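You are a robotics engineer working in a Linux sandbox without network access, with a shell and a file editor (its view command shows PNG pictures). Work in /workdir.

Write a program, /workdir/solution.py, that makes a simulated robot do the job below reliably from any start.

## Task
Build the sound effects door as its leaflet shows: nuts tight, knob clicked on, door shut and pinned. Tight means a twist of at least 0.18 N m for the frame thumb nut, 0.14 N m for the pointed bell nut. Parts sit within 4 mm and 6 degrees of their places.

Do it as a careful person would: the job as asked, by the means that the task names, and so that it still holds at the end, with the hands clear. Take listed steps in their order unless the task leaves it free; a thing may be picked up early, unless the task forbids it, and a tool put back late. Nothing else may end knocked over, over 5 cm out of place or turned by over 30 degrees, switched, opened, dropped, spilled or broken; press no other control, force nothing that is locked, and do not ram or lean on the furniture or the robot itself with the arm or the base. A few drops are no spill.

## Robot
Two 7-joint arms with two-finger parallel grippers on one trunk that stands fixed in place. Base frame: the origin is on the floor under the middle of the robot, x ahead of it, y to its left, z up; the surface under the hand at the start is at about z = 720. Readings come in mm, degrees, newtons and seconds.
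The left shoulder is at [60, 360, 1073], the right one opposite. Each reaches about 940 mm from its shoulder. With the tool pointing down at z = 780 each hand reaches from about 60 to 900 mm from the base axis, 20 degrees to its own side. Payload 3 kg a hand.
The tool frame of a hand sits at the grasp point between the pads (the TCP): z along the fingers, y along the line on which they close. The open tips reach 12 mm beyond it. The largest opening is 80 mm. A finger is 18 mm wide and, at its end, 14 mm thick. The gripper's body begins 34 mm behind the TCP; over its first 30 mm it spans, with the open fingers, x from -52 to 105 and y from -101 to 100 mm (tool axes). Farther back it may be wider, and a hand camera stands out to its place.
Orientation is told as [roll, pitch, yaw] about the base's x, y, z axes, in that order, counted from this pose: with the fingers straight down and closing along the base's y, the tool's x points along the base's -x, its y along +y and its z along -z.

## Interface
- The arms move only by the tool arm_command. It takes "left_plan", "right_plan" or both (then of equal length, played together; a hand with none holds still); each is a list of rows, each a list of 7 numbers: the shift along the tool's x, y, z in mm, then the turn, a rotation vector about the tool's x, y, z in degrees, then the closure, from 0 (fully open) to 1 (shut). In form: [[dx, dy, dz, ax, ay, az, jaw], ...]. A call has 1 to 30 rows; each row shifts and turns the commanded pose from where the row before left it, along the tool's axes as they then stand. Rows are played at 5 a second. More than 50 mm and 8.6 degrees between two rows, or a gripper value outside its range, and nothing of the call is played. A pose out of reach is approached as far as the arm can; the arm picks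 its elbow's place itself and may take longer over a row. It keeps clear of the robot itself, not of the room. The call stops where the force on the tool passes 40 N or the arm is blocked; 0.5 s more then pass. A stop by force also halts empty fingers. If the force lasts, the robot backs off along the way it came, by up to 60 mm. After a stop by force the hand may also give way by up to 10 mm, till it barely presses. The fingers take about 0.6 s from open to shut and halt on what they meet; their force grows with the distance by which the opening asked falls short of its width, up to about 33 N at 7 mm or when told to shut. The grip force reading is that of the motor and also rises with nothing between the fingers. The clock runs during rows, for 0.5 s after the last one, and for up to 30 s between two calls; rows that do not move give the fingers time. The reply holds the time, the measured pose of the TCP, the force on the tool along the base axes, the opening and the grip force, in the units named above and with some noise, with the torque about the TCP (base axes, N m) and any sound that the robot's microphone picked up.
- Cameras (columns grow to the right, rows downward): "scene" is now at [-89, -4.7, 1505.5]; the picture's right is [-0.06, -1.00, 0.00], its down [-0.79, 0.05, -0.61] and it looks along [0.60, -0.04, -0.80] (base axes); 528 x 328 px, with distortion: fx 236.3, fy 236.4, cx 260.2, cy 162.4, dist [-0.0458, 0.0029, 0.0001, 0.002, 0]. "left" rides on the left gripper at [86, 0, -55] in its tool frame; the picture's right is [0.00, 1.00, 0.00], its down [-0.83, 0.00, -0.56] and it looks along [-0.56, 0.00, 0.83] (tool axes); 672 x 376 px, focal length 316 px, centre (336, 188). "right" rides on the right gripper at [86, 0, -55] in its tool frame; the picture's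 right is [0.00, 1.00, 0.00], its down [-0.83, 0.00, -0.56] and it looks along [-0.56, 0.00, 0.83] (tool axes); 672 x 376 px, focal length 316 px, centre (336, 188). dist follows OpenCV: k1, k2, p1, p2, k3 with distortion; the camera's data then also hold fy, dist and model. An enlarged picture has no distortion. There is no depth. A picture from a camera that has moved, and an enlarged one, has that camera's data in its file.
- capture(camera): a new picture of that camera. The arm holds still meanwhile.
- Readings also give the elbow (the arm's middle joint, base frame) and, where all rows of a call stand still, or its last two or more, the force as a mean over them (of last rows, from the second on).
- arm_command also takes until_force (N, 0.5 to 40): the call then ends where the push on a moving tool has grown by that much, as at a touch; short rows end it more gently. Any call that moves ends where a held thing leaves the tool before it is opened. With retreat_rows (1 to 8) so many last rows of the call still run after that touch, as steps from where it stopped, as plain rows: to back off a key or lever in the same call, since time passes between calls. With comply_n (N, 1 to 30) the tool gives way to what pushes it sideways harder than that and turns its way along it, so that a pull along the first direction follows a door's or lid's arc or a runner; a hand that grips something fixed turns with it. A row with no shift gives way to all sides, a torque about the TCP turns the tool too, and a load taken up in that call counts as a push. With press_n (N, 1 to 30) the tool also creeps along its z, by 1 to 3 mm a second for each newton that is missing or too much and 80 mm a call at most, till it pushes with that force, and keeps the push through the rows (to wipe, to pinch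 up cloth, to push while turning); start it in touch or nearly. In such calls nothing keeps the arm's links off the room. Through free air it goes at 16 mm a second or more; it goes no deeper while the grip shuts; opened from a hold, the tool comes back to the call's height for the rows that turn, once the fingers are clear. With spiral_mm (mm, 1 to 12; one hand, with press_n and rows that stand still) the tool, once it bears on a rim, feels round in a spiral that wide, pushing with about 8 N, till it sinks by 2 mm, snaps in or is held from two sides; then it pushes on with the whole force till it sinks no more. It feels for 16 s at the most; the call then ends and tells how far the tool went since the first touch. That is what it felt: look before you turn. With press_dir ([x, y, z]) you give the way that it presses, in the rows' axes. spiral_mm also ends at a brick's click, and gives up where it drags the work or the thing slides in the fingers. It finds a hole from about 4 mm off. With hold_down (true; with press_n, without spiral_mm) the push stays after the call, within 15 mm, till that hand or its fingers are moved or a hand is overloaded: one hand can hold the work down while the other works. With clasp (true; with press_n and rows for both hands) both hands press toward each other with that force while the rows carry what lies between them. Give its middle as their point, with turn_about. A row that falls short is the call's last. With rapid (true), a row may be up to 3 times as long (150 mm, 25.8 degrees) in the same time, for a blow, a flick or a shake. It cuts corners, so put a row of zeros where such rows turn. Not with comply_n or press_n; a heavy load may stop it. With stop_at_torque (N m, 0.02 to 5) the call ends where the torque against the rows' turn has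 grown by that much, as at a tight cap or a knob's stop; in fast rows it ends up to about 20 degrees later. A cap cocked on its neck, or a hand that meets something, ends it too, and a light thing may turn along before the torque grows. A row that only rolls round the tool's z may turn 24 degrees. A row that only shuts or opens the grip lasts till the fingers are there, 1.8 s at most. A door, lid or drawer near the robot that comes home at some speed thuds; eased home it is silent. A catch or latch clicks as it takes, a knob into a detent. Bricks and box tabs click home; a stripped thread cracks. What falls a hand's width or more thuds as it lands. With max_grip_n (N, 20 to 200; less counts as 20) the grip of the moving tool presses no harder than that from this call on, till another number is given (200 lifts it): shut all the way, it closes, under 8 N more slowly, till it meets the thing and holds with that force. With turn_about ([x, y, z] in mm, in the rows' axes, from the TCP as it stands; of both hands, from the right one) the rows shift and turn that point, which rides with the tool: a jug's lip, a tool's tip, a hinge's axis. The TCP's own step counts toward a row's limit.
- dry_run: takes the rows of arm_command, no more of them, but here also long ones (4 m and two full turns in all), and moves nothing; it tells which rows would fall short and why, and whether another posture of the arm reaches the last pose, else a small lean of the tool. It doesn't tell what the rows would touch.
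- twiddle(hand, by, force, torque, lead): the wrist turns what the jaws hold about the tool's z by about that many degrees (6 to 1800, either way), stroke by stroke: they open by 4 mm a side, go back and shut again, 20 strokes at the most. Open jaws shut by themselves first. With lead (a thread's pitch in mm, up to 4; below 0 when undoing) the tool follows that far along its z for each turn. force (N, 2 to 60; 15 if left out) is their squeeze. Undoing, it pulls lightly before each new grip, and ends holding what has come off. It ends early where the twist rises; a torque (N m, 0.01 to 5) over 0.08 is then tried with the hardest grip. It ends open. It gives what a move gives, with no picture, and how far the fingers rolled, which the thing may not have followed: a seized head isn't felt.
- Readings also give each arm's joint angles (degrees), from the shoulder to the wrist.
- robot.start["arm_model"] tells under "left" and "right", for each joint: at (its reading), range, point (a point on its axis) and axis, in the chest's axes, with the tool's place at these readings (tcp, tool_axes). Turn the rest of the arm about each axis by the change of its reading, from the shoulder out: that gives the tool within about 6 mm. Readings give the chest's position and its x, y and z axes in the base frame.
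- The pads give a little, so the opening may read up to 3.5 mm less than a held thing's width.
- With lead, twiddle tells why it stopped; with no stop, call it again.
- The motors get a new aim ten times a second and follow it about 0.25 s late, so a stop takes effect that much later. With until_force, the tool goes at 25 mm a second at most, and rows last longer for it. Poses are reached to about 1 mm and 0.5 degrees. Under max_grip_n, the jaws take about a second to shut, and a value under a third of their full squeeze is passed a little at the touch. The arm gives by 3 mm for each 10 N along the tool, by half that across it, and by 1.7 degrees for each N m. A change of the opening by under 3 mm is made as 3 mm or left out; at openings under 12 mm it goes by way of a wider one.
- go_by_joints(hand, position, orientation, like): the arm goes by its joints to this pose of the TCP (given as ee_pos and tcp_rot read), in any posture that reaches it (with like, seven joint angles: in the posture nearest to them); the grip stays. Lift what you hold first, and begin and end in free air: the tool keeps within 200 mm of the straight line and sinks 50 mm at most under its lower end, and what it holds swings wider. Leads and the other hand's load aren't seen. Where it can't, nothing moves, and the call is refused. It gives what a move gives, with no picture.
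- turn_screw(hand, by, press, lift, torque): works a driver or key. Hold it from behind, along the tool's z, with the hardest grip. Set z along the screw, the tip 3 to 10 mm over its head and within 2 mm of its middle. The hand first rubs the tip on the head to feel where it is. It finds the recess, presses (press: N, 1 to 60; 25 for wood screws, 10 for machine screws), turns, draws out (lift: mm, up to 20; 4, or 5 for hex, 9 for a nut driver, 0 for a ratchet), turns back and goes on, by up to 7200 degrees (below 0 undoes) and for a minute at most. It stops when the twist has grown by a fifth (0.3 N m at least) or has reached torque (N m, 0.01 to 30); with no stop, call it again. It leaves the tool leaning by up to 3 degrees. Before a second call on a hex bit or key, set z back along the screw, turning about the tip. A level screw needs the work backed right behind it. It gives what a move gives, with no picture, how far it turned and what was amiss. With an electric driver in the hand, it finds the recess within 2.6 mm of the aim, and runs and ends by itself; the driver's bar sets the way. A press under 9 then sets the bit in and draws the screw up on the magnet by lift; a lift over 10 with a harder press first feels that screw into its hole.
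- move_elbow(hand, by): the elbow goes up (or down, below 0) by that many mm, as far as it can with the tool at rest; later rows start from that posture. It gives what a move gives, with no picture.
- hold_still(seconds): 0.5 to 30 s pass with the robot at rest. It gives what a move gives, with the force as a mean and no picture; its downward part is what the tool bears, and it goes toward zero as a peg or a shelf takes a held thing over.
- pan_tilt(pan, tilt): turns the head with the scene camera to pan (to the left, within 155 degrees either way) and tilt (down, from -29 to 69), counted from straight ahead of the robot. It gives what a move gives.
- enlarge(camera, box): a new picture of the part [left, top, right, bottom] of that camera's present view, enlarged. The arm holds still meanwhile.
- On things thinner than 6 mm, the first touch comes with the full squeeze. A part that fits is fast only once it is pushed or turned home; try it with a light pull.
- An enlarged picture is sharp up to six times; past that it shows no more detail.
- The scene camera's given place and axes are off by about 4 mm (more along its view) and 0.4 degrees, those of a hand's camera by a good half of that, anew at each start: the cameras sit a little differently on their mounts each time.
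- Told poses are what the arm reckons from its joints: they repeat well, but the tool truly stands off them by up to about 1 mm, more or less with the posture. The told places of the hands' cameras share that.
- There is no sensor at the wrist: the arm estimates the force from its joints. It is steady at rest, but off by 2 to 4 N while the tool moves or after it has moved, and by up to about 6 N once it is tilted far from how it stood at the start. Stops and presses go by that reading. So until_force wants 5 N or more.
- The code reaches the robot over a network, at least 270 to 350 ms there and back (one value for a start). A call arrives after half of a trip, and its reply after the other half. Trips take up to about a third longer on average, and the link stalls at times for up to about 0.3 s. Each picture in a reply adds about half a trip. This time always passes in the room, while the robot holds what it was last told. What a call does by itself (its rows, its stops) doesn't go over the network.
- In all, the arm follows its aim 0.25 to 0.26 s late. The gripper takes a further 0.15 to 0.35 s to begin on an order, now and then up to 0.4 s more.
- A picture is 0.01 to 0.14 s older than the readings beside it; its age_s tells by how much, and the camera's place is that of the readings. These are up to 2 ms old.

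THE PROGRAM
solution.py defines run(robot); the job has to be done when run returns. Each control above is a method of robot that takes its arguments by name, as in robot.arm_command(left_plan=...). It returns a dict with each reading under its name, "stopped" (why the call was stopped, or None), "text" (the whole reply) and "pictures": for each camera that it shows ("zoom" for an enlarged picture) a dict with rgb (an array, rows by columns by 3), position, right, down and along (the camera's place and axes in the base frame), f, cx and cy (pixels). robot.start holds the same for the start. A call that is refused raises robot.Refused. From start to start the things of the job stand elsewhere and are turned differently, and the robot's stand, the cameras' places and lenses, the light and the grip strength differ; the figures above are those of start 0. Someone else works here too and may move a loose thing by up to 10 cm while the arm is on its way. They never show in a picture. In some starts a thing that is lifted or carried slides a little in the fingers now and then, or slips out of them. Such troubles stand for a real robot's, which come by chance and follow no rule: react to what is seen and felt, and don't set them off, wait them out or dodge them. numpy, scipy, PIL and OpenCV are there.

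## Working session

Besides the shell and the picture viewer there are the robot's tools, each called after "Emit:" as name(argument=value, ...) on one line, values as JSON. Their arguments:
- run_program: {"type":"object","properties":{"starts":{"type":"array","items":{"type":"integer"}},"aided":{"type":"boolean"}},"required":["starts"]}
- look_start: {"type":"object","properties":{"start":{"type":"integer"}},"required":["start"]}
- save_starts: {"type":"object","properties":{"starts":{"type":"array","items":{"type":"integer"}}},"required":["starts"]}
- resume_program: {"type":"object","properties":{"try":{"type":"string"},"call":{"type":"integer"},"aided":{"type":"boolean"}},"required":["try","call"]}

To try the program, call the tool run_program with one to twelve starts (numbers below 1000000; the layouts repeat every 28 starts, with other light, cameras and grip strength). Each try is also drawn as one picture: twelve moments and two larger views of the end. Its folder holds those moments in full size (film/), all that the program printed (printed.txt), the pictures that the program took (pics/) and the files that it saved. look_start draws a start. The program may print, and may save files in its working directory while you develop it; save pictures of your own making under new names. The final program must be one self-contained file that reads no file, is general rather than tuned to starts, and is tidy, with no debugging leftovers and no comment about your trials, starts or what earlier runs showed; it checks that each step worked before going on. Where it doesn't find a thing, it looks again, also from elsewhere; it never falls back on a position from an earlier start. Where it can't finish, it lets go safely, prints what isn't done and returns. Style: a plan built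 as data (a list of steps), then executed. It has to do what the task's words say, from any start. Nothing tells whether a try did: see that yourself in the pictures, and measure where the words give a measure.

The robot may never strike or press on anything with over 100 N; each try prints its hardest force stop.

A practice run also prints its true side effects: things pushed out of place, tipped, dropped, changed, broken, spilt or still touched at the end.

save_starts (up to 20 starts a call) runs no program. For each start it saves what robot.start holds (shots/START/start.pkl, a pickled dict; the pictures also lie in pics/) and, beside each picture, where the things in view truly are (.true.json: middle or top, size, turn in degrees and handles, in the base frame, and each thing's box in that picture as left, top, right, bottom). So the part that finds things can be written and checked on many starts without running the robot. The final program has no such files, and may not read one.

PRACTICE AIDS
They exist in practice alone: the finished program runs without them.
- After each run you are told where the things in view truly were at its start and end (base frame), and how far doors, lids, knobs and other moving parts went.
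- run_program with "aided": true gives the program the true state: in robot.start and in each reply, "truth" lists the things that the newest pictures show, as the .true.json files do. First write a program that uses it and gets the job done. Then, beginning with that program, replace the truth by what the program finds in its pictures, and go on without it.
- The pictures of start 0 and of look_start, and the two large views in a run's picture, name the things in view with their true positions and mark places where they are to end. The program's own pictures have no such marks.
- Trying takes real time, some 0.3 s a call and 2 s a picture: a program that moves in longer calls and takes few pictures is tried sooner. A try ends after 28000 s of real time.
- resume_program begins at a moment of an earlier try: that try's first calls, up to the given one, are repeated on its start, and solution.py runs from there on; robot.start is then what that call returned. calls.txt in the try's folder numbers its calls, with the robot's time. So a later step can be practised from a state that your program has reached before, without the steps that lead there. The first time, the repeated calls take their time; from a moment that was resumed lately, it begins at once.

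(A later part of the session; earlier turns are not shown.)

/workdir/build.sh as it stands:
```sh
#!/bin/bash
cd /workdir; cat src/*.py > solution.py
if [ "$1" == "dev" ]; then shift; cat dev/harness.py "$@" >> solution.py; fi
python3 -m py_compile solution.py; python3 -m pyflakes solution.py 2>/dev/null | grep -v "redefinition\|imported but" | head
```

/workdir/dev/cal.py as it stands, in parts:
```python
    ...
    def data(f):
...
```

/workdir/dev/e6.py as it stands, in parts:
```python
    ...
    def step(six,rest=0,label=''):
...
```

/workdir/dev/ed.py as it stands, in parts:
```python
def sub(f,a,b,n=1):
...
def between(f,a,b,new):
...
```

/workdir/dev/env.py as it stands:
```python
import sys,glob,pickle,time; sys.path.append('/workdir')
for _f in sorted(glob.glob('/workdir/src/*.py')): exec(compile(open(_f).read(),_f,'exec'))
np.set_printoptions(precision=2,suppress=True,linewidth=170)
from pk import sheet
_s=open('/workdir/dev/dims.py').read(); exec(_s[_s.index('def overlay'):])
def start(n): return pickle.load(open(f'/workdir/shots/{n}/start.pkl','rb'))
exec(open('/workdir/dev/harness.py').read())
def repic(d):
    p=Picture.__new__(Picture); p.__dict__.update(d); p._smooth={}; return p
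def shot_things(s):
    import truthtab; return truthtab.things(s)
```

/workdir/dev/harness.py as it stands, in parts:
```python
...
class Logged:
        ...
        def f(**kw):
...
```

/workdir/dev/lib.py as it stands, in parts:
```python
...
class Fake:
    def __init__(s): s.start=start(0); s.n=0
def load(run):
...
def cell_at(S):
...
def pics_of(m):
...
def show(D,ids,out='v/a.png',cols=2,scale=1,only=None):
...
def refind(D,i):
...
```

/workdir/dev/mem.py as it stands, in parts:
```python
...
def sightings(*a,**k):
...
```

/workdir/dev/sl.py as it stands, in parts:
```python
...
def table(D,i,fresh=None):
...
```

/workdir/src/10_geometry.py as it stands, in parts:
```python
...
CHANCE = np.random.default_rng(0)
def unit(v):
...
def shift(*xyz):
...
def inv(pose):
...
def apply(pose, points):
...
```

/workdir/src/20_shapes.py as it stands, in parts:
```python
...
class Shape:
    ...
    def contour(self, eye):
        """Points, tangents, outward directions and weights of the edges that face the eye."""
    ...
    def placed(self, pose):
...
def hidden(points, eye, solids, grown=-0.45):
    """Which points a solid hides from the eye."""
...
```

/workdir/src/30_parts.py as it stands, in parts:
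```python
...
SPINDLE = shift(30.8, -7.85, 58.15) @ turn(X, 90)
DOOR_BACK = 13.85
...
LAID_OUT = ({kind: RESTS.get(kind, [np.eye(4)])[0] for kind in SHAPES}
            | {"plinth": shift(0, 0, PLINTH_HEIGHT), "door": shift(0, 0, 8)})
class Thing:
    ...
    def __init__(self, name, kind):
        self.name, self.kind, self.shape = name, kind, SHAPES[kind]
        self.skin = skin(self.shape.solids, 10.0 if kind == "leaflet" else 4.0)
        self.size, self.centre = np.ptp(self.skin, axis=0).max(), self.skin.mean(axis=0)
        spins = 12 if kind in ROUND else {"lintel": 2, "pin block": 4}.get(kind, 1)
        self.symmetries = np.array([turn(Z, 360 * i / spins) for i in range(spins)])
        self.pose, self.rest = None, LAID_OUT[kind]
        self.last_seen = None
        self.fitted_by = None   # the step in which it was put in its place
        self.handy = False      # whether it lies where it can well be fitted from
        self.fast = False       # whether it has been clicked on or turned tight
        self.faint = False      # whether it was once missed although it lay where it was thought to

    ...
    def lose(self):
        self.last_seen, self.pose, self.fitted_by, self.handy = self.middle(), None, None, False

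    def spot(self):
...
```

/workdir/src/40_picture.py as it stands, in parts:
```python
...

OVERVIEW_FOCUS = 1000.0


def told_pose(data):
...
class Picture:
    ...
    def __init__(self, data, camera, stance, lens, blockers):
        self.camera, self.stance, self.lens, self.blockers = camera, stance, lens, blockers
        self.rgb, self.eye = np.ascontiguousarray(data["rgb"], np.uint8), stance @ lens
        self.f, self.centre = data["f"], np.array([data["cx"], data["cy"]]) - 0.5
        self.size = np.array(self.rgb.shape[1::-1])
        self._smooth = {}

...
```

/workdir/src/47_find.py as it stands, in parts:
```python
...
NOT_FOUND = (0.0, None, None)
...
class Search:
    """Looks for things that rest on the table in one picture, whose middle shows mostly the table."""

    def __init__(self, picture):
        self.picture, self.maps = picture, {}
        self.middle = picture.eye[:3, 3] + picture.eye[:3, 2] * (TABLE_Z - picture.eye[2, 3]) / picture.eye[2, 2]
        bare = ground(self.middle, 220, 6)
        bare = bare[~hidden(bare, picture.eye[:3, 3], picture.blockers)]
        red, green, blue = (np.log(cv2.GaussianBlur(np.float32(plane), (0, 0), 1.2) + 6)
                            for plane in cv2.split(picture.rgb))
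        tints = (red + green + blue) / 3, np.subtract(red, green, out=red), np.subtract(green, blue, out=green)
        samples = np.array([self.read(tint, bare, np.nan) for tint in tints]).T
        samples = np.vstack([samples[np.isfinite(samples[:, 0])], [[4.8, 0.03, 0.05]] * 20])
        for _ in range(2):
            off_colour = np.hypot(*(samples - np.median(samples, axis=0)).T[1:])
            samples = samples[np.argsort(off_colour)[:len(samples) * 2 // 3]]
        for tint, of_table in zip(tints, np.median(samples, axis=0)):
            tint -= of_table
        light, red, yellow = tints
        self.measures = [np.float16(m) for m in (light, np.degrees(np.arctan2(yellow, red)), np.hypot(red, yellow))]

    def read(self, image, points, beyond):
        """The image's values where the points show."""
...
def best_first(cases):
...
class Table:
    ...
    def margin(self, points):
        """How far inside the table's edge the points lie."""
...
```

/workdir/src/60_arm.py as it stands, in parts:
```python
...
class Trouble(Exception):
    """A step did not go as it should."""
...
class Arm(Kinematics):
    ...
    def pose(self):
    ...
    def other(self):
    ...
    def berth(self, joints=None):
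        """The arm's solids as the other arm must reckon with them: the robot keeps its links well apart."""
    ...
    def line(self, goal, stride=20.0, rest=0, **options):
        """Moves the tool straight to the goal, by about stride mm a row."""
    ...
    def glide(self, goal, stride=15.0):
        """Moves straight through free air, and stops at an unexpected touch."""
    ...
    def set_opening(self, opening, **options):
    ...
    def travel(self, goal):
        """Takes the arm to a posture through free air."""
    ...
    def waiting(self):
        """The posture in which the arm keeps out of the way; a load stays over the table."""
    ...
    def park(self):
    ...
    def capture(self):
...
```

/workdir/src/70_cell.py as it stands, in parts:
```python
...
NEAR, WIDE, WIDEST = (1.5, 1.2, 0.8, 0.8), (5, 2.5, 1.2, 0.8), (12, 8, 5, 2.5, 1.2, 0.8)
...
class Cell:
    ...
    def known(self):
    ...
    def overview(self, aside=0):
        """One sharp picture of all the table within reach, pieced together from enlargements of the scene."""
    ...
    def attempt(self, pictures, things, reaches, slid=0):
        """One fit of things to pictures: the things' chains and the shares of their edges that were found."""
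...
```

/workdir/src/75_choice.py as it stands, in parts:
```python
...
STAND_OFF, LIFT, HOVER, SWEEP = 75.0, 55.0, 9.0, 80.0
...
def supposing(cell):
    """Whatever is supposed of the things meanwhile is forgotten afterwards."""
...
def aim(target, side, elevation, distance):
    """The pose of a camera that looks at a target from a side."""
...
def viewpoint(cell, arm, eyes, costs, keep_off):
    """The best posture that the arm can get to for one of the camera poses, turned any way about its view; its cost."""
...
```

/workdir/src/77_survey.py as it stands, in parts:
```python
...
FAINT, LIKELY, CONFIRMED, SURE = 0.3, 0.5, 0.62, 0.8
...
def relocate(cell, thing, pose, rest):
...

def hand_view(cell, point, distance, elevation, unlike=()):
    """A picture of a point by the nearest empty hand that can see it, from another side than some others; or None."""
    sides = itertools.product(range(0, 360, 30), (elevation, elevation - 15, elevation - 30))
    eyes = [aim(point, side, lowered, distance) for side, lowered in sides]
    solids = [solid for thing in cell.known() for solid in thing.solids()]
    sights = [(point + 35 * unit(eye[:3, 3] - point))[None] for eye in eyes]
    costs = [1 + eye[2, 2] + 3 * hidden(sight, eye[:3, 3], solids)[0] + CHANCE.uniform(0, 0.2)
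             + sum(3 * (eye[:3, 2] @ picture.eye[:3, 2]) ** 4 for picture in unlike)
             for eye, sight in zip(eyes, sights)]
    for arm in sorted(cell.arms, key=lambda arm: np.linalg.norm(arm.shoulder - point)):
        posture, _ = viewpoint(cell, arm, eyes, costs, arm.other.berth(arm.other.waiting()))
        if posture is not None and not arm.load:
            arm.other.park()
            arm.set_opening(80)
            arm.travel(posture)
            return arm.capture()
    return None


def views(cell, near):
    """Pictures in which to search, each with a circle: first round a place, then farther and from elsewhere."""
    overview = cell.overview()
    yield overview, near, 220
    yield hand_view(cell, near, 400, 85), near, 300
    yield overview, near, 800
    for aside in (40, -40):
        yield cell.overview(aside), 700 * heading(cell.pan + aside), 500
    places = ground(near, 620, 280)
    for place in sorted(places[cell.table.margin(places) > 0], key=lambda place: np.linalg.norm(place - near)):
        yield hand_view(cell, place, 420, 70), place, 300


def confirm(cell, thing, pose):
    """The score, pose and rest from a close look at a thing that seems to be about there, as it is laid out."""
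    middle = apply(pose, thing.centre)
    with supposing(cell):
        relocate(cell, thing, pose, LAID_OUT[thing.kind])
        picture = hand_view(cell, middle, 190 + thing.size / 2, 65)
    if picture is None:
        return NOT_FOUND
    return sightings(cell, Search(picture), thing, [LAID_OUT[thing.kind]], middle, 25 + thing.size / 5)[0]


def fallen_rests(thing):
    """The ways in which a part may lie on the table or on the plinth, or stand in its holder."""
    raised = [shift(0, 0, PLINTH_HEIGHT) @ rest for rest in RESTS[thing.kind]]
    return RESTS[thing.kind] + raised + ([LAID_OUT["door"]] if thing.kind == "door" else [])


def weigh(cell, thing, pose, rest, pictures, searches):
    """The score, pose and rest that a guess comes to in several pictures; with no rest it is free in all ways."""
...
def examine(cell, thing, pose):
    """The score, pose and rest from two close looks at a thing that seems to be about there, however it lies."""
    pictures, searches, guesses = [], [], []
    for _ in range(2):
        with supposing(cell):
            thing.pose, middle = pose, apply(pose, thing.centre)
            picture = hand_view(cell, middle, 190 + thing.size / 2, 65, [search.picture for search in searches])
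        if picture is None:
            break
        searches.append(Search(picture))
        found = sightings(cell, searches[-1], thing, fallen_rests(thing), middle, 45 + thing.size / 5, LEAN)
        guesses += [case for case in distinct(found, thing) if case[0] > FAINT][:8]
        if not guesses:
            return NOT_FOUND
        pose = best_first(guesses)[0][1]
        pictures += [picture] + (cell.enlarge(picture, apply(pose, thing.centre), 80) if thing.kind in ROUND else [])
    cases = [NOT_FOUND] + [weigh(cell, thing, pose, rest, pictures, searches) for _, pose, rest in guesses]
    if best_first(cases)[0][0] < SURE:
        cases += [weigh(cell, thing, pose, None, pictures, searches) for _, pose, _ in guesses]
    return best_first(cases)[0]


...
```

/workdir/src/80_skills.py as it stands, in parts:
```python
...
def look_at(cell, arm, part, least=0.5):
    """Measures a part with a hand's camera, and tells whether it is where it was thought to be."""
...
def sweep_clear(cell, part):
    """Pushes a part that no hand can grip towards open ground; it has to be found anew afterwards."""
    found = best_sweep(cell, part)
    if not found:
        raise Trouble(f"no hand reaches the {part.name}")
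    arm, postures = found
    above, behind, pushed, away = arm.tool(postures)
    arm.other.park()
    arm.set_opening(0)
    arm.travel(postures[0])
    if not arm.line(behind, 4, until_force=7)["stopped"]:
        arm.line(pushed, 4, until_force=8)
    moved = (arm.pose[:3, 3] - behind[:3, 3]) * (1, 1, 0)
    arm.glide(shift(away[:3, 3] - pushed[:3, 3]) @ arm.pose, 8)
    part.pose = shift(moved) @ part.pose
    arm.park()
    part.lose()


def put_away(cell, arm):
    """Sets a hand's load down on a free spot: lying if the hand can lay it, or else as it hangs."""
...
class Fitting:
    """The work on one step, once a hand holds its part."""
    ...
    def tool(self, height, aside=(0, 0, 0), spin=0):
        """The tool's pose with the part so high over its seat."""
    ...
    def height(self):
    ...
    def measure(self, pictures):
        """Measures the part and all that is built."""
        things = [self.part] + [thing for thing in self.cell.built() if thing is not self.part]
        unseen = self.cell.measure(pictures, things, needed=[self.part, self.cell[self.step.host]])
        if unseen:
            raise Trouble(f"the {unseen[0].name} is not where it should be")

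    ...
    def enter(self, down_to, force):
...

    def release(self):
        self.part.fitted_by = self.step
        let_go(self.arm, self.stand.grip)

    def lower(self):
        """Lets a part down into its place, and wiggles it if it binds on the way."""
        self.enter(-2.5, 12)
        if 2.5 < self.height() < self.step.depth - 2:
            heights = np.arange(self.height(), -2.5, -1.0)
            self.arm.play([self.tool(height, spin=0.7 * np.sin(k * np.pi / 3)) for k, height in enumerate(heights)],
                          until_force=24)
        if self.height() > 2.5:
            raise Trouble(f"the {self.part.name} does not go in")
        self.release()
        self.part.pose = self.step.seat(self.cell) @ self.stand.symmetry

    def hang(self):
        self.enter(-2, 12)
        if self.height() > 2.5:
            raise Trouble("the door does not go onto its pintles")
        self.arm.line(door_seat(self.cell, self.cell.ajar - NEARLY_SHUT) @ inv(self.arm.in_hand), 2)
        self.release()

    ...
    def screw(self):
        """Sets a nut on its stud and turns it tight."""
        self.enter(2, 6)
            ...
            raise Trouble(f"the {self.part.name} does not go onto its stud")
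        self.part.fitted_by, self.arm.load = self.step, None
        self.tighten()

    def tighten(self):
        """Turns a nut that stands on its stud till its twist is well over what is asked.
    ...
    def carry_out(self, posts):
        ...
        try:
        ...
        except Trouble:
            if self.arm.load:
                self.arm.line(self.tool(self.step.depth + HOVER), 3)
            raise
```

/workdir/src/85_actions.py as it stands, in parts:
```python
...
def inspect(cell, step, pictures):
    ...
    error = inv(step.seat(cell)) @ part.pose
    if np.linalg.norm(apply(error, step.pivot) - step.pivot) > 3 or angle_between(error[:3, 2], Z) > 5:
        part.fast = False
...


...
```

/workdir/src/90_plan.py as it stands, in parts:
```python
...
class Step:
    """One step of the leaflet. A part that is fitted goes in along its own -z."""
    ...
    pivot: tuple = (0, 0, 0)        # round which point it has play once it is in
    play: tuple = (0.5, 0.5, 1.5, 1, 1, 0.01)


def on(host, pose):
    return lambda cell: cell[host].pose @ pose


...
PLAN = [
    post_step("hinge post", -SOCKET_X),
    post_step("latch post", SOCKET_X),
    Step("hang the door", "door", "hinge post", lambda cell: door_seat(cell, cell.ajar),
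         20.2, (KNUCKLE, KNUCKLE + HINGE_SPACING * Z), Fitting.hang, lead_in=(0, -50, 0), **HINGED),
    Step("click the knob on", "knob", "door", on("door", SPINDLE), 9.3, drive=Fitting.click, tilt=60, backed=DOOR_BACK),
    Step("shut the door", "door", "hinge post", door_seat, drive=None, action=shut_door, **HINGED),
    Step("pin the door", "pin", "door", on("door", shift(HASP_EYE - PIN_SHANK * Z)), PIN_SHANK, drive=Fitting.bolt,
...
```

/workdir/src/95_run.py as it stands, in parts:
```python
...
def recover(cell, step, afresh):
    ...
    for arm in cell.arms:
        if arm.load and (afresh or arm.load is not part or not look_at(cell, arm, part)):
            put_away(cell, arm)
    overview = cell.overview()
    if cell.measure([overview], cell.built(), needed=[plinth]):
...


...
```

View /workdir/v/a.png

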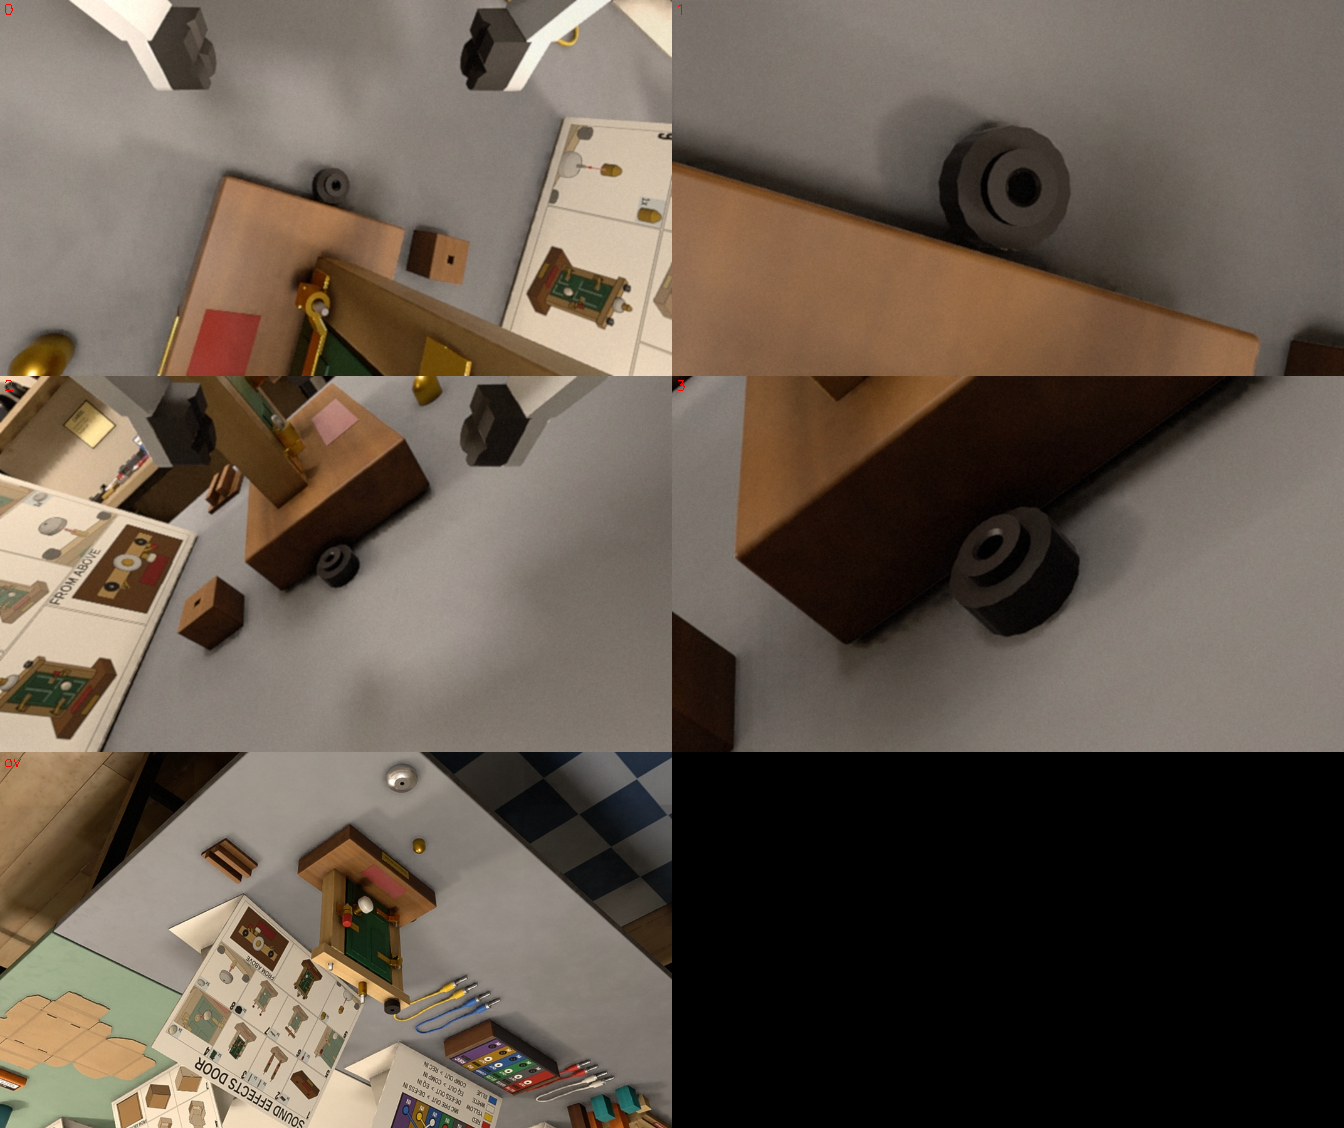

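```bash
cd /workdir; python3 - <<'E'
import glob,cv2,numpy as np,json,os,pickle
seen=set()
for d in sorted(glob.glob('runs/0*_start*'),key=lambda d:(int(d.split('start')[1]),d)):
    n=int(d.split('start')[1])
    if n in seen or not os.path.exists(d+'/dev.pkl'): continue
    try: D=pickle.load(open(d+'/dev.pkl','rb')); s=D['scene']
    except Exception as e: continue
    out=[]
    for cam in('left','right','scene'):
        P=[m for m in [p for x in D['meas'] for p in x['pictures']]+[f['pic'] for f in D.get('finds',[])] if m['camera']==cam and (cam=='scene' or m['f']<400)][:8]
        if not P: out.append(cam[0]+' -'); continue
        ims=[cv2.imdecode(p['jpg'],1) for p in P]
        if cam=='scene': ims=[i[200:700,300:1200] for i in ims[:1]]
        med=np.median([np.median(i.reshape(-1,3),axis=0) for i in ims],axis=0)
        g=[cv2.cvtColor(i,cv2.COLOR_RGB2GRAY).astype(np.float32) for i in ims]
        sharp=np.mean([np.percentile(np.abs(cv2.Laplacian(cv2.GaussianBlur(x,(0,0),.8),cv2.CV_32F)),99.5)/x.mean() for x in g])
        out.append(f"{cam[0]} {med.round().astype(int)} sh{sharp*100:.0f}"+(f" f{P[0]['f']:.0f}" if cam!='scene' else ''))
    seen.add(n); print(n,np.round(s['right'],1),np.round(s['down'],1),s['rgb'].shape[:2],round(s['f']),*out)
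E
```

```text
0 [-0.1 -1.   0. ] [-0.8  0.  -0.6] (328, 528) 236 l [124 106  87] sh36 f316 r [128 104  90] sh37 f316 s [161 151 135] sh42
1 [ 0.2 -1.   0. ] [-0.7 -0.2 -0.6] (328, 528) 227 l [129 117 108] sh38 f316 r - s [140 128 119] sh36
2 [ 0.1 -1.   0. ] [-0.7 -0.1 -0.7] (328, 528) 224 l [156 137 121] sh27 f316 r - s [144 137 125] sh45
3 [ 0.1 -1.   0. ] [-0.8 -0.1 -0.6] (328, 528) 244 l [112 102  96] sh31 f316 r [144 119  96] sh39 f316 s [129 119 108] sh58
4 [ 0.2 -1.   0. ] [-0.7 -0.2 -0.7] (328, 528) 272 l [123 119 106] sh19 f316 r [108  98  79] sh49 f316 s [121 116 106] sh40
5 [ 0.1 -1.   0. ] [-0.8 -0.1 -0.6] (328, 528) 262 l [132 112  93] sh18 f316 r [141 118 100] sh42 f316 s [140 138 130] sh54
6 [-0. -1.  0.] [-0.8  0.  -0.6] (328, 528) 234 l [134 128 118] sh36 f316 r [134 125 110] sh30 f316 s [130 145 141] sh52
7 [-0. -1.  0.] [-0.8  0.  -0.6] (328, 528) 248 l [109 103  98] sh38 f316 r [138 135 126] sh27 f316 s [121 100  88] sh39
8 [-0.4 -0.9  0. ] [-0.7  0.3 -0.7] (328, 528) 262 l - r [112 105  91] sh37 f316 s [125 121 113] sh32
9 [ 0. -1.  0.] [-0.8 -0.  -0.6] (328, 528) 224 l [99 90 82] sh35 f316 r [114  99  86] sh32 f316 s [129 116 108] sh55
10 [-0.2 -1.   0. ] [-0.8  0.1 -0.6] (328, 528) 257 l [122 106  90] sh19 f316 r [100  84  68] sh32 f316 s [122 111  95] sh43
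11 [ 0.2 -1.   0. ] [-0.8 -0.1 -0.6] (328, 528) 259 l [118 104  88] sh29 f316 r [141 113  88] sh30 f316 s [137 123 109] sh33
12 [ 0. -1.  0.] [-0.8 -0.  -0.6] (328, 528) 260 l [98 93 86] sh25 f316 r [78 63 45] sh29 f316 s [121 112 105] sh49
14 [ 0.2 -1.   0. ] [-0.8 -0.1 -0.6] (328, 528) 236 l [104  98  92] sh41 f316 r [111 102  86] sh37 f316 s [102  92  84] sh43
15 [-0. -1.  0.] [-0.8  0.  -0.7] (328, 528) 290 l - r - s -
16 [ 0.1 -1.   0. ] [-0.8 -0.1 -0.6] (328, 528) 231 l [132 122 112] sh22 f316 r - s [131 132 126] sh56
17 [-0. -1.  0.] [-0.8  0.  -0.6] (328, 528) 290 l - r - s -
18 [ 0.1 -1.   0. ] [-0.8 -0.1 -0.6] (328, 528) 238 l [138 118 100] sh25 f316 r [144 114  84] sh35 f316 s [123 118 110] sh62
19 [-0. -1.  0.] [-0.8  0.  -0.6] (328, 528) 261 l [114 102  92] sh36 f316 r [92 90 81] sh40 f316 s [118 114 104] sh37
20 [-0.1 -1.   0. ] [-0.8  0.1 -0.6] (328, 528) 268 l [116 100  77] sh42 f316 r [121 108  95] sh29 f316 s [120 110  96] sh50
21 [ 0.2 -1.   0. ] [-0.8 -0.2 -0.6] (328, 528) 285 l - r - s -
22 [ 0.1 -1.   0. ] [-0.8 -0.  -0.6] (328, 528) 262 l [126 116 104] sh34 f316 r [97 92 76] sh41 f316 s [124 117 104] sh37
23 [ 0.1 -1.   0. ] [-0.8 -0.1 -0.6] (328, 528) 238 l [173 160 138] sh22 f316 r [134 121  96] sh44 f316 s [124 117 106] sh59
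24 [ 0.1 -1.   0. ] [-0.8 -0.1 -0.6] (328, 528) 283 l [118 110  96] sh36 f316 r [113 104  90] sh28 f316 s [112 103  87] sh46
25 [ 0.1 -1.   0. ] [-0.8 -0.1 -0.6] (328, 528) 271 l [115 101  86] sh23 f316 r [99 78 54] sh57 f316 s [121 110 100] sh58
26 [-0.1 -1.   0. ] [-0.8  0.1 -0.6] (328, 528) 238 l [92 88 82] sh30 f316 r [100  90  69] sh23 f316 s [125 123 118] sh59
27 [ 0. -1.  0.] [-0.8 -0.  -0.7] (328, 528) 266 l [123 116 100] sh34 f316 r - s [119 109  95] sh36
57 [ 0.3 -1.   0. ] [-0.7 -0.2 -0.6] (328, 528) 240 l [114 107  99] sh26 f316 r [101  88  66] sh50 f316 s [123 114 102] sh37
62 [ 0.1 -1.   0. ] [-0.8 -0.  -0.6] (328, 528) 244 l [117 102  88] sh27 f316 r [129 110  94] sh48 f316 s [116 110 103] sh55
64 [-0.5 -0.9  0. ] [-0.7  0.4 -0.6] (328, 528) 223 l [115 102  82] sh41 f316 r [100  92  76] sh18 f316 s [119 110 100] sh50
68 [ 0. -1.  0.] [-0.7 -0.  -0.7] (328, 528) 246 l [122 110  94] sh23 f316 r [113 104  88] sh52 f316 s [133 121 110] sh38
70 [ 0.1 -1.   0. ] [-0.8 -0.1 -0.6] (328, 528) 264 l [134 126 116] sh35 f316 r [158 154 142] sh30 f316 s [139 128 112] sh43
73 [ 0.1 -1.   0. ] [-0.8 -0.1 -0.6] (328, 528) 235 l [94 88 82] sh42 f316 r [87 82 74] sh21 f316 s [113 107 100] sh38
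74 [ 0.1 -1.   0. ] [-0.8 -0.1 -0.6] (328, 528) 270 l [122 112  93] sh44 f316 r [112  88  70] sh58 f316 s [123 118 108] sh63
76 [-0.1 -1.   0. ] [-0.8  0.1 -0.6] (328, 528) 292 l [140 122  98] sh26 f316 r [146 132 112] sh26 f316 s [156 151 130] sh36
78 [-0. -1.  0.] [-0.8  0.  -0.6] (328, 528) 272 l [138 133 121] sh21 f316 r [120 111  99] sh32 f316 s [153 144 130] sh41
79 [-0.1 -1.   0. ] [-0.8  0.  -0.6] (328, 528) 286 l [114 114 112] sh24 f316 r [118 107  99] sh45 f316 s [117 118 113] sh40
80 [ 0.3 -1.   0. ] [-0.7 -0.2 -0.6] (328, 528) 225 l [128 124 112] sh45 f316 r [112  88  66] sh33 f316 s [117 110 100] sh46
84 [-0.2 -1.   0. ] [-0.8  0.1 -0.6] (328, 528) 261 l [126 117 104] sh23 f316 r [132 115 104] sh50 f316 s [126 118 104] sh43
86 [ 0.1 -1.   0. ] [-0.7 -0.1 -0.7] (328, 528) 281 l [124 100  78] sh40 f316 r [112  96  82] sh29 f316 s [135 127 120] sh54
87 [ 0.1 -1.   0. ] [-0.8 -0.1 -0.6] (328, 528) 239 l [119 108 105] sh32 f316 r [106  89  66] sh37 f316 s [124 102  90] sh40
88 [ 0.2 -1.   0. ] [-0.7 -0.2 -0.7] (328, 528) 238 l [132 120 102] sh19 f316 r [108  98  86] sh51 f316 s [107 100  97] sh45
89 [ 0.2 -1.   0. ] [-0.8 -0.2 -0.6] (328, 528) 224 l [108  98  81] sh19 f316 r [131 108  83] sh38 f316 s [125 115 107] sh44
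91 [ 0.1 -1.   0. ] [-0.8 -0.1 -0.6] (328, 528) 229 l [99 88 74] sh27 f316 r [121 118 108] sh32 f316 s [105 109 106] sh39
93 [ 0. -1.  0.] [-0.8 -0.  -0.6] (328, 528) 284 l [116 104  86] sh31 f316 r [122 100  72] sh49 f316 s [142 133 124] sh49
94 [-0.1 -1.   0. ] [-0.8  0.1 -0.6] (328, 528) 250 l [134 121 113] sh30 f316 r [108 100  91] sh35 f316 s [122 117 112] sh50
95 [ 0.2 -1.   0. ] [-0.8 -0.1 -0.6] (328, 528) 286 l [112  94  78] sh37 f316 r [106  92  66] sh39 f316 s [135 132 121] sh49
97 [ 0. -1.  0.] [-0.8 -0.  -0.6] (328, 528) 268 l [121 116 102] sh33 f316 r [116  98  78] sh47 f316 s [110 103  89] sh40
117 [ 0.1 -1.   0. ] [-0.8 -0.1 -0.6] (328, 528) 287 l [110  89  76] sh34 f316 r [124 109  92] sh32 f316 s [128 121 114] sh45
121 [ 0.1 -1.   0. ] [-0.8 -0.1 -0.6] (328, 528) 292 l [98 88 78] sh33 f316 r [26 18 12] sh45 f316 s [115 105  95] sh58
123 [ 0.2 -1.   0. ] [-0.8 -0.1 -0.6] (328, 528) 290 l [94 80 64] sh35 f316 r [96 84 76] sh38 f316 s [121 115 110] sh36
```

```bash
cd /workdir; python3 - <<'E'
exec(open('/workdir/dev/lib.py').read())
import os,collections
R=collections.defaultdict(list)
for d in sorted(glob.glob('runs/03[1-4]*')):
    if not os.path.exists(d+'/dev.pkl'): continue
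    D=pickle.load(open(d+'/dev.pkl','rb'))
    for i,m in enumerate(D['meas']):
        held=[a[2] for a in m['state']['arms']]
        if m['things'][0] in held and 'plinth' in m['things']:
            st=[s for s in PLAN if s.part==m['things'][0]][0]; sh=dict(zip(m['things'],m['shares']))
            R[st.part].append((sh['plinth'],sh[st.host],sh[st.part],f'{d[5:8]}_{d.split("start")[1]} m{i}'))
for k,v in R.items():
    print(k,len(v),'plinth',[f'{a[0]:.2f} {a[3]}' for a in sorted(v)[:4]],'\n     host',[f'{a[1]:.2f} {a[3]}' for a in sorted(v,key=lambda a:a[1])[:4]],'\n     part',[f'{a[2]:.2f} {a[3]}' for a in sorted(v,key=lambda a:a[2])[:4]])
E
```

```text
hinge post 70 plinth ['0.58 033_87 m13', '0.60 034_80 m28', '0.66 031_16 m13', '0.74 034_74 m2'] 
     host ['0.58 033_87 m13', '0.60 034_80 m28', '0.66 031_16 m13', '0.74 034_74 m2'] 
     part ['0.71 034_70 m21', '0.83 034_121 m7', '0.83 033_94 m17', '0.84 033_84 m6']
latch post 68 plinth ['0.73 031_26 m21', '0.73 031_27 m14', '0.77 031_21 m10', '0.79 031_15 m14'] 
     host ['0.73 031_26 m21', '0.73 031_27 m14', '0.77 031_21 m10', '0.79 031_15 m14'] 
     part ['0.71 034_76 m13', '0.76 031_25 m20', '0.79 034_73 m27', '0.79 034_68 m24']
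door 68 plinth ['0.35 034_57 m34', '0.82 034_123 m22', '0.82 034_79 m27', '0.83 031_16 m27'] 
     host ['0.51 034_57 m34', '0.79 031_26 m26', '0.81 034_121 m16', '0.82 034_73 m32'] 
     part ['0.76 031_12 m25', '0.76 031_15 m19', '0.79 034_121 m16', '0.79 034_73 m32']
knob 68 plinth ['0.63 031_26 m31', '0.69 031_15 m25', '0.73 034_121 m22', '0.77 031_19 m37'] 
     host ['0.65 031_12 m30', '0.71 034_121 m22', '0.72 034_121 m21', '0.73 033_91 m28'] 
     part ['0.79 034_76 m25', '0.80 031_1 m41', '0.81 034_76 m26', '0.82 031_12 m30']
pin 64 plinth ['0.77 031_1 m61', '0.84 033_86 m29', '0.84 034_68 m40', '0.85 034_76 m30'] 
     host ['0.64 031_1 m60', '0.78 034_73 m46', '0.80 033_88 m34', '0.80 031_25 m36'] 
     part ['0.75 033_91 m34', '0.82 033_94 m38', '0.84 031_1 m61', '0.86 034_74 m26']
lintel 66 plinth ['0.87 032_64 m42', '0.91 034_121 m32', '0.93 033_86 m33', '0.93 031_15 m39'] 
     host ['0.87 032_64 m42', '0.91 034_121 m32', '0.93 033_86 m33', '0.93 031_15 m39'] 
     part ['0.62 031_15 m45', '0.74 031_1 m65', '0.77 034_73 m51', '0.77 033_89 m48']
first nut 64 plinth ['0.94 034_80 m62', '0.94 032_62 m42', '0.95 031_27 m39', '0.95 031_21 m35'] 
     host ['0.79 031_26 m47', '0.81 033_88 m48', '0.83 034_68 m49', '0.83 031_12 m46'] 
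     part ['0.65 034_121 m37', '0.76 034_78 m48', '0.76 034_78 m47', '0.79 034_121 m36']
second nut 61 plinth ['0.93 031_21 m41', '0.94 032_62 m47', '0.94 032_62 m46', '0.96 033_93 m42'] 
     host ['0.50 031_15 m57', '0.56 031_15 m61', '0.62 031_15 m60', '0.71 033_91 m48'] 
     part ['0.72 032_62 m46', '0.73 034_121 m42', '0.74 034_121 m41', '0.75 031_26 m52']
dome 64 plinth ['0.88 031_26 m56', '0.93 033_89 m63', '0.93 033_84 m55', '0.93 031_26 m57'] 
     host ['0.85 034_76 m74', '0.87 031_26 m56', '0.88 034_76 m63', '0.88 031_25 m55'] 
     part ['0.35 034_76 m67', '0.39 034_76 m70', '0.46 034_76 m63', '0.79 034_76 m74']
bell nut 56 plinth ['0.81 033_86 m60', '0.90 033_86 m59', '0.91 031_1 m96', '0.94 034_73 m70'] 
     host ['0.83 033_97 m56', '0.84 033_89 m69', '0.84 033_84 m61', '0.85 033_88 m63'] 
     part ['0.82 031_12 m61', '0.82 031_26 m61', '0.84 032_64 m64', '0.84 032_62 m56']
```

```bash
cd /workdir; cat dev/ed.py; grep -n "lead_in\|Search(" src/*.py dev/*.py | grep -v "^dev/.*old" | cut -c1-170; cat src/10_geometry.py | sed -n 1,79p
```

```text
def sub(f,a,b,n=1):
    import glob
    f=glob.glob(f'/workdir/src/{f}*')[0] if f[0].isdigit() else '/workdir/'+f
    s=open(f).read(); assert a in s,(f,a); assert n==0 or s.count(a)==1,(f,a,s.count(a)); open(f,'w').write(s.replace(a,b))
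def between(f,a,b,new):
    import glob
    f=glob.glob(f'/workdir/src/{f}*')[0] if f[0].isdigit() else '/workdir/'+f
    s=open(f).read(); i=s.index(a); j=s.index(b,i) if b else len(s); open(f,'w').write(s[:i]+new+s[j:])
src/75_choice.py:56:    lead_in, home = seat @ shift(0, 0, step.depth + HOVER) @ shift(step.lead_in), seat @ shift(0, 0, step.drop)
src/75_choice.py:60:    return stands(cell, part, grips, lambda tool: [lead_in @ tool, home @ tool, home @ tool @ shift(0, 0, -STAND_OFF)],
src/77_survey.py:66:    return sightings(cell, Search(picture), thing, [LAID_OUT[thing.kind]], middle, 25 + thing.size / 5)[0]
src/77_survey.py:99:        searches.append(Search(picture))
src/77_survey.py:132:        found = sightings(cell, Search(picture), thing, rests, middle, radius, lean) if picture else []
src/77_survey.py:212:    search = Search(cell.overview())
src/77_survey.py:243:    score, seen, _ = sightings(cell, Search(picture), plinth, [plinth.rest], plinth.middle(), 40)[0]
src/77_survey.py:264:    search = Search(cell.overview())
src/80_skills.py:173:        self.arm.glide(self.tool(self.step.depth + HOVER, self.step.lead_in))
src/90_plan.py:18:    lead_in: tuple = (0, 0, 35)     # from where it comes to hover over its seat
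src/90_plan.py:54:         20.2, (KNUCKLE, KNUCKLE + HINGE_SPACING * Z), Fitting.hang, lead_in=(0, -50, 0), **HINGED),
src/90_plan.py:58:         tilt=90, lead_in=(0, 0, 20), drop=9, pivot=(0, 0, PIN_SHANK), play=(0.5, 0.5, 1.5, 3, 3, 0.01)),
src/95_run.py:37:    follow_moves(cell, Search(overview))
dev/c3.py:7:    t0=time.process_time(); S=Search(p,ground(look,220,6)); c=Cell(type('F',(),dict(start=st))); out=[]; tb=Table(S)
dev/c4.py:7:    S=Search(p,ground(look,220,6)); c=Cell(type('F',(),dict(start=st))); t=c[n]
dev/lib.py:41:    f=D['finds'][i]; c=cell_at(f['state']); p=unpack(f['pic']); p.lens=f['lens']; p.eye=p.stance@p.lens; S=Search(p)


# ---------------------------------------------------------------- geometry

X, Y, Z = np.eye(3)
TABLE_Z = 720.0
TOOL_DOWN = np.diag([-1.0, 1.0, -1.0, 1.0])
CHANCE = np.random.default_rng(0)


def unit(v):
    v = np.asarray(v, float)
    return v / np.maximum(np.linalg.norm(v, axis=-1, keepdims=True), 1e-12)


def dot(a, b):
    return np.einsum("...i,...i->...", a, b)


def frame(rotation=np.eye(3), position=(0, 0, 0)):
    pose = np.zeros(np.shape(rotation)[:-2] + (4, 4))
    pose[..., :3, :3], pose[..., :3, 3], pose[..., 3, 3] = rotation, position, 1
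    return pose


def shift(*xyz):
    return frame(position=xyz[0] if len(xyz) == 1 else xyz)


def turn(axis, degrees):
    return frame(Rotation.from_rotvec(unit(axis) * degrees, degrees=True).as_matrix())


def inv(pose):
    return frame(pose[:3, :3].T, -pose[:3, :3].T @ pose[:3, 3])


def apply(pose, points):
    return np.asarray(points, float) @ pose[:3, :3].T + pose[:3, 3]


def apply_each(poses, points):
    """The points as each of many poses places them."""
    return np.float32(points) @ np.float32(poses[:, :3, :3].transpose(0, 2, 1)) + np.float32(poses[:, None, :3, 3])


def twist(pose):
    """A pose as its shift and its rotation vector."""
    return np.r_[pose[:3, 3], Rotation.from_matrix(pose[:3, :3]).as_rotvec(degrees=True)]


def from_twist(six):
    return frame(Rotation.from_rotvec(six[..., 3:], degrees=True).as_matrix(), six[..., :3])


def gap(a, b):
    """The distance and the angle between two poses."""
    step = twist(inv(a) @ b)
    return np.linalg.norm(step[:3]), np.linalg.norm(step[3:])


def angle_between(a, b):
    return np.degrees(np.arccos(np.clip(dot(unit(a), unit(b)), -1, 1)))


def align(a, b):
    """The smallest turn that takes direction a to direction b."""
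    axis = np.cross(a, b)
    if np.linalg.norm(axis) < 1e-9:
        axis = np.cross(a, X if abs(unit(a)[0]) < 0.9 else Y)
    return turn(axis, angle_between(a, b))


def heading(degrees):
    return np.array([np.cos(np.radians(degrees)), np.sin(np.radians(degrees)), 0.0])


def azimuth(v):
    return np.degrees(np.arctan2(v[1], v[0]))
```

```bash
cd /workdir; cat > /tmp/e1.py <<'E'
exec(open('/workdir/dev/ed.py').read())
# exposure
sub('40','''        self.rgb, self.eye = np.ascontiguousarray(data["rgb"], np.uint8), stance @ lens
''','''        gain = np.clip(WELL_LIT / max(np.percentile(data["rgb"][::4, ::4], 95), 1), 1, 6)
        self.rgb, self.eye = cv2.convertScaleAbs(np.ascontiguousarray(data["rgb"]), alpha=gain), stance @ lens
''')
sub('40','OVERVIEW_FOCUS = 1000.0\n','OVERVIEW_FOCUS = 1000.0\nWELL_LIT = 130      # a dim picture is brightened till its lights have this level\n')
# the table's colour is taken from the table alone
sub('47','''    def __init__(self, picture):
        self.picture, self.maps = picture, {}''','''    def __init__(self, picture, table=None):
        self.picture, self.maps = picture, {}''')
sub('47','''        bare = bare[~hidden(bare, picture.eye[:3, 3], picture.blockers)]
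''','''        bare = bare[~hidden(bare, picture.eye[:3, 3], picture.blockers) & (table.margin(bare) > 10 if table else True)]
''')
sub('77','searches.append(Search(picture))','searches.append(Search(picture, cell.table))')
sub('77','sightings(cell, Search(picture), thing, rests, middle, radius, lean) if','sightings(cell, Search(picture, cell.table), thing, rests, middle, radius, lean) if')
sub('77','sightings(cell, Search(picture), plinth,','sightings(cell, Search(picture, cell.table), plinth,')
sub('77','''    search = Search(cell.overview())
    follow_moves''','''    search = Search(cell.overview(), cell.table)
    follow_moves''')
sub('95','Search(overview)','Search(overview, cell.table)')
between('77','def confirm(','def fallen_rests','''def confirm(cell, thing, pose):
    """The score, pose and rest from a close look or two at a thing that seems to be about there, as it is laid out."""
    middle, rest, pictures, found = apply(pose, thing.centre), LAID_OUT[thing.kind], [], [NOT_FOUND]
    while len(pictures) < 2 and found[0][0] < SURE:
        with supposing(cell):
            relocate(cell, thing, pose, rest)
            pictures.append(hand_view(cell, middle, 190 + thing.size / 2, 65, pictures))
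        if pictures[-1] is None:
            break
        search = Search(pictures[-1], cell.table)
        found = best_first(found + sightings(cell, search, thing, [rest], middle, 25 + thing.size / 5))
    return found[0]


''')
between('77','def hand_view(','def views(','''def hand_view(cell, point, distance, elevation, unlike=()):
    """A picture of a point by an empty hand, or None; unlike some others, if it can be, in its side and its camera."""
    sides = itertools.product(range(0, 360, 30), (elevation, elevation - 15, elevation - 30))
    eyes = [aim(point, side, lowered, distance) for side, lowered in sides]
    solids = [solid for thing in cell.known() for solid in thing.solids()]
    sights = [(point + 35 * unit(eye[:3, 3] - point))[None] for eye in eyes]
    costs = [1 + eye[2, 2] + 3 * hidden(sight, eye[:3, 3], solids)[0] + CHANCE.uniform(0, 0.2)
             + sum(3 * (eye[:3, 2] @ picture.eye[:3, 2]) ** 4 for picture in unlike)
             for eye, sight in zip(eyes, sights)]
    cases = []
    for arm in (arm for arm in cell.arms if not arm.load):
        posture, cost = viewpoint(cell, arm, eyes, costs, arm.other.berth(arm.other.waiting()))
        if posture is not None:
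            cases.append((-cost - 0.4 * any(picture.camera == arm.side for picture in unlike), arm, posture))
    if not cases:
        return None
    _, arm, posture = best_first(cases)[0]
    arm.other.park()
    arm.set_opening(80)
    arm.travel(posture)
    return arm.capture()


''')
sub('77','''    cases = [NOT_FOUND] + [weigh(cell, thing, pose, rest, pictures, searches) for _, pose, rest in guesses]
    if best_first(cases)[0][0] < SURE:
        cases += [weigh(cell, thing, pose, None, pictures, searches) for _, pose, _ in guesses]
    return best_first(cases)[0]
''','''    cases = [weigh(cell, thing, pose, rest, pictures, searches) for _, pose, rest in guesses]
    if all(score < SURE for score, _, _ in cases):
        cases += [weigh(cell, thing, pose, None, pictures, searches) for _, pose, _ in guesses]
    return max(cases, key=lambda case: case[0] * np.sqrt(detail(thing, case[1], pictures)), default=NOT_FOUND)


def detail(thing, pose, pictures):
    """How many edges a thing would show. More are better proof: an overturned nut shows all of an upright one's."""
    count = 0
    for eye in (picture.eye[:3, 3] for picture in pictures):
        points, _, weights = thing.shape.contour(apply(inv(pose), eye))
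        count += weights[~hidden(apply(pose, points), eye, thing.shape.placed(pose))].sum()
    return count
''')
# lead-in in the host's axes
sub('90','''    lead_in: tuple = (0, 0, 35)     # from where it comes to hover over its seat''','''    lead_in: tuple = (0, 0, 35)     # from where, in its host's axes, it comes to hover over its seat''')
sub('90','''    play: tuple = (0.5, 0.5, 1.5, 1, 1, 0.01)
''','''    play: tuple = (0.5, 0.5, 1.5, 1, 1, 0.01)

    def standing_off(self, cell):
        """The shift from where the part hovers to where it is led in from."""
        return shift(cell[self.host].pose[:3, :3] @ self.lead_in)
''')
sub('90','''    Step("click the knob on", "knob", "door", on("door", SPINDLE), 9.3, drive=Fitting.click, tilt=60, backed=DOOR_BACK),''','''    Step("click the knob on", "knob", "door", on("door", SPINDLE), 9.3, drive=Fitting.click, tilt=60,
         lead_in=(0, -35, 0), backed=DOOR_BACK),''')
sub('75','seat @ shift(0, 0, step.depth + HOVER) @ shift(step.lead_in), seat','step.standing_off(cell) @ seat @ shift(0, 0, step.depth + HOVER), seat')
sub('80','self.arm.glide(self.tool(self.step.depth + HOVER, self.step.lead_in))','self.arm.glide(self.step.standing_off(self.cell) @ self.tool(self.step.depth + HOVER))')
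sub('80','''        unseen = self.cell.measure(pictures, things, needed=[self.part, self.cell[self.step.host]])
''','''        unseen = self.cell.measure(pictures, things, needed=[self.part, self.cell[self.step.host], self.cell["plinth"]])
''')
sub('80','''    def release(self):''','''    def bears(self):
        """Whether a part that is pressed past its seat has come to bear on it."""
        return -1.5 < self.height() < 2.5

    def release(self):''')
sub('80','''        if self.height() > 2.5:
            raise Trouble(f"the {self.part.name} does not go in")''','''        if not self.bears():
            raise Trouble(f"the {self.part.name} does not go in")''')
sub('80','''        self.enter(-2, 12)
        if self.height() > 2.5:''','''        self.enter(-2.5, 12)
        if not self.bears():''')
sub('80','''        self.part.fitted_by, self.arm.load = self.step, None
        self.tighten()''','''        if self.height() < 3.5:
            self.withdraw()
            put_away(self.cell, self.arm)
            self.part.lose()
            raise Trouble(f"the {self.part.name} meets no thread, so it may be upside down")
        self.part.fitted_by, self.arm.load = self.step, None
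        self.tighten()''')
sub('80','''            if self.arm.load:
                self.arm.line(self.tool(self.step.depth + HOVER), 3)
            raise''','''            if self.arm.load and self.height() < self.step.depth + HOVER / 2:
                self.withdraw()
            raise''')
sub('80','''    def bears(self):''','''    def withdraw(self):
        self.arm.line(self.tool(self.step.depth + HOVER), 3)

    def bears(self):''')
sub('80','''    if not found:
        raise Trouble(f"no hand reaches the {part.name}")
    arm, postures = found''','''    if not found:
        part.lose()
        raise Trouble(f"no hand reaches the {part.name}")
    arm, postures = found''')
sub('85','step.pivot) > 3 or','step.pivot) > 3.5 or')
E
python3 /tmp/e1.py; ./build.sh dev; cat dev/env.py; sed -i 's/S=Search(p)/S=Search(p,c.table)/; ' dev/lib.py
```

```text
import sys,glob,pickle,time; sys.path.append('/workdir')
for _f in sorted(glob.glob('/workdir/src/*.py')): exec(compile(open(_f).read(),_f,'exec'))
np.set_printoptions(precision=2,suppress=True,linewidth=170)
from pk import sheet
_s=open('/workdir/dev/dims.py').read(); exec(_s[_s.index('def overlay'):])
def start(n): return pickle.load(open(f'/workdir/shots/{n}/start.pkl','rb'))
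exec(open('/workdir/dev/harness.py').read())
def repic(d):
    p=Picture.__new__(Picture); p.__dict__.update(d); p._smooth={}; return p
def shot_things(s):
    import truthtab; return truthtab.things(s)
```

```bash
cd /workdir; cat > /tmp/e2.py <<'E'
exec(open('/workdir/dev/ed.py').read())
sub('80','''            self.withdraw()
            put_away(self.cell, self.arm)
            self.part.lose()
            raise''','''            self.part.in_doubt = True
            raise''')
sub('80','''            if self.arm.load and self.height() < self.step.depth + HOVER / 2:
                self.withdraw()
''','''            if self.arm.load:
                self.arm.line(self.tool(self.step.depth + HOVER), 3)
''')
sub('80','''    def withdraw(self):
        self.arm.line(self.tool(self.step.depth + HOVER), 3)

''','')
sub('30','''        self.faint = False ''','''        self.in_doubt = False   # whether it has to be set down and looked at anew
        self.faint = False ''')
sub('30','''        self.last_seen, self.pose, self.fitted_by, self.handy = self.middle(), None, None, False
''','''        self.last_seen, self.pose, self.fitted_by = self.middle(), None, None
        self.handy = self.in_doubt = False
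''')
sub('95','''        if arm.load and (afresh or arm.load is not part or not look_at(cell, arm, part)):
            put_away(cell, arm)
''','''        if arm.load and (afresh or arm.load is not part or part.in_doubt or not look_at(cell, arm, part)):
            put_away(cell, arm)
    if part.in_doubt:
        part.lose()
''')
E
python3 /tmp/e2.py; ./build.sh dev; python3 - <<'E'
exec(open('/workdir/dev/lib.py').read())
# the dark camera, brightened
old=unpack
def unpack(d):
    p=old(d); g=np.clip(WELL_LIT/max(np.percentile(p.rgb[::4,::4],95),1),1,6); p.rgb=cv2.convertScaleAbs(p.rgb,alpha=g); return p
D=load('034_start121')
for i,f in enumerate(D['finds']):
    if f['pic']['camera']=='right':
        c,S,f,r=refind(D,i); print(i,f['thing'],'was %.2f now %.2f'%(f['found'][0][0],r[0][0]))
for i,m in enumerate(D['meas']):
    if m['pictures'][0]['camera']=='right' or len(m['pictures'])>3:
        c=cell_at(m['state']); P=pics_of(m); T=[c[n] for n in m['things']]; ch,sh=c.attempt(P,T,WIDE); print(i,m['pictures'][0]['camera'],m['things'][0],m['shares'][:3].round(2),sh[:3].round(2))
        if i>36: break
E
```

```text
17 bell nut was 0.00 now 0.75
20 bell nut was 0.49 now 0.69
25 bell nut was 0.38 now 0.44
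29 dome was 0.77 now 0.68
7 left hinge post [0.83 0.9 ] [0.88 0.85]
9 right latch post [0.77] [0.86]
10 right latch post [0.79] [0.84]
11 right latch post [0.89 0.98 0.96] [0.89 0.97 0.96]
12 right latch post [0.92 0.92 0.9 ] [0.92 0.92 0.9 ]
13 right latch post [0.83 0.9  0.82] [0.9  0.91 0.86]
14 right door [0.85] [0.87]
15 right door [0.78] [0.79]
16 right door [0.79 0.89 0.81] [0.82 0.94 0.88]
17 right door [0.86 0.95 0.91] [0.88 0.96 0.92]
18 right door [0.86 0.95 0.88] [0.88 0.97 0.9 ]
21 left knob [0.83 0.97 0.83] [0.87 0.92 0.81]
22 left knob [0.87 0.73 0.83] [0.93 0.73 0.86]
23 left knob [1.   0.88 0.91] [1.   0.93 0.92]
24 right pin [0.87] [0.81]
25 right pin [0.77] [0.79]
26 right pin [0.87 1.   0.72] [0.9  1.   0.76]
27 right pin [0.88 0.98 0.82] [0.95 0.98 0.85]
28 right pin [0.86 0.94 0.76] [0.89 0.95 0.82]
29 right lintel [0.91] [0.95]
30 right lintel [0.98] [0.98]
31 right lintel [0.96 0.94 0.9 ] [0.96 0.96 0.89]
32 right lintel [0.93 0.91 0.88] [0.92 0.9  0.88]
33 right lintel [0.94 0.95 0.9 ] [0.96 0.93 0.89]
36 left first nut [0.79 0.98 0.9 ] [0.86 0.98 0.93]
37 left first nut [0.65 0.99 0.88] [0.85 0.99 0.94]
```

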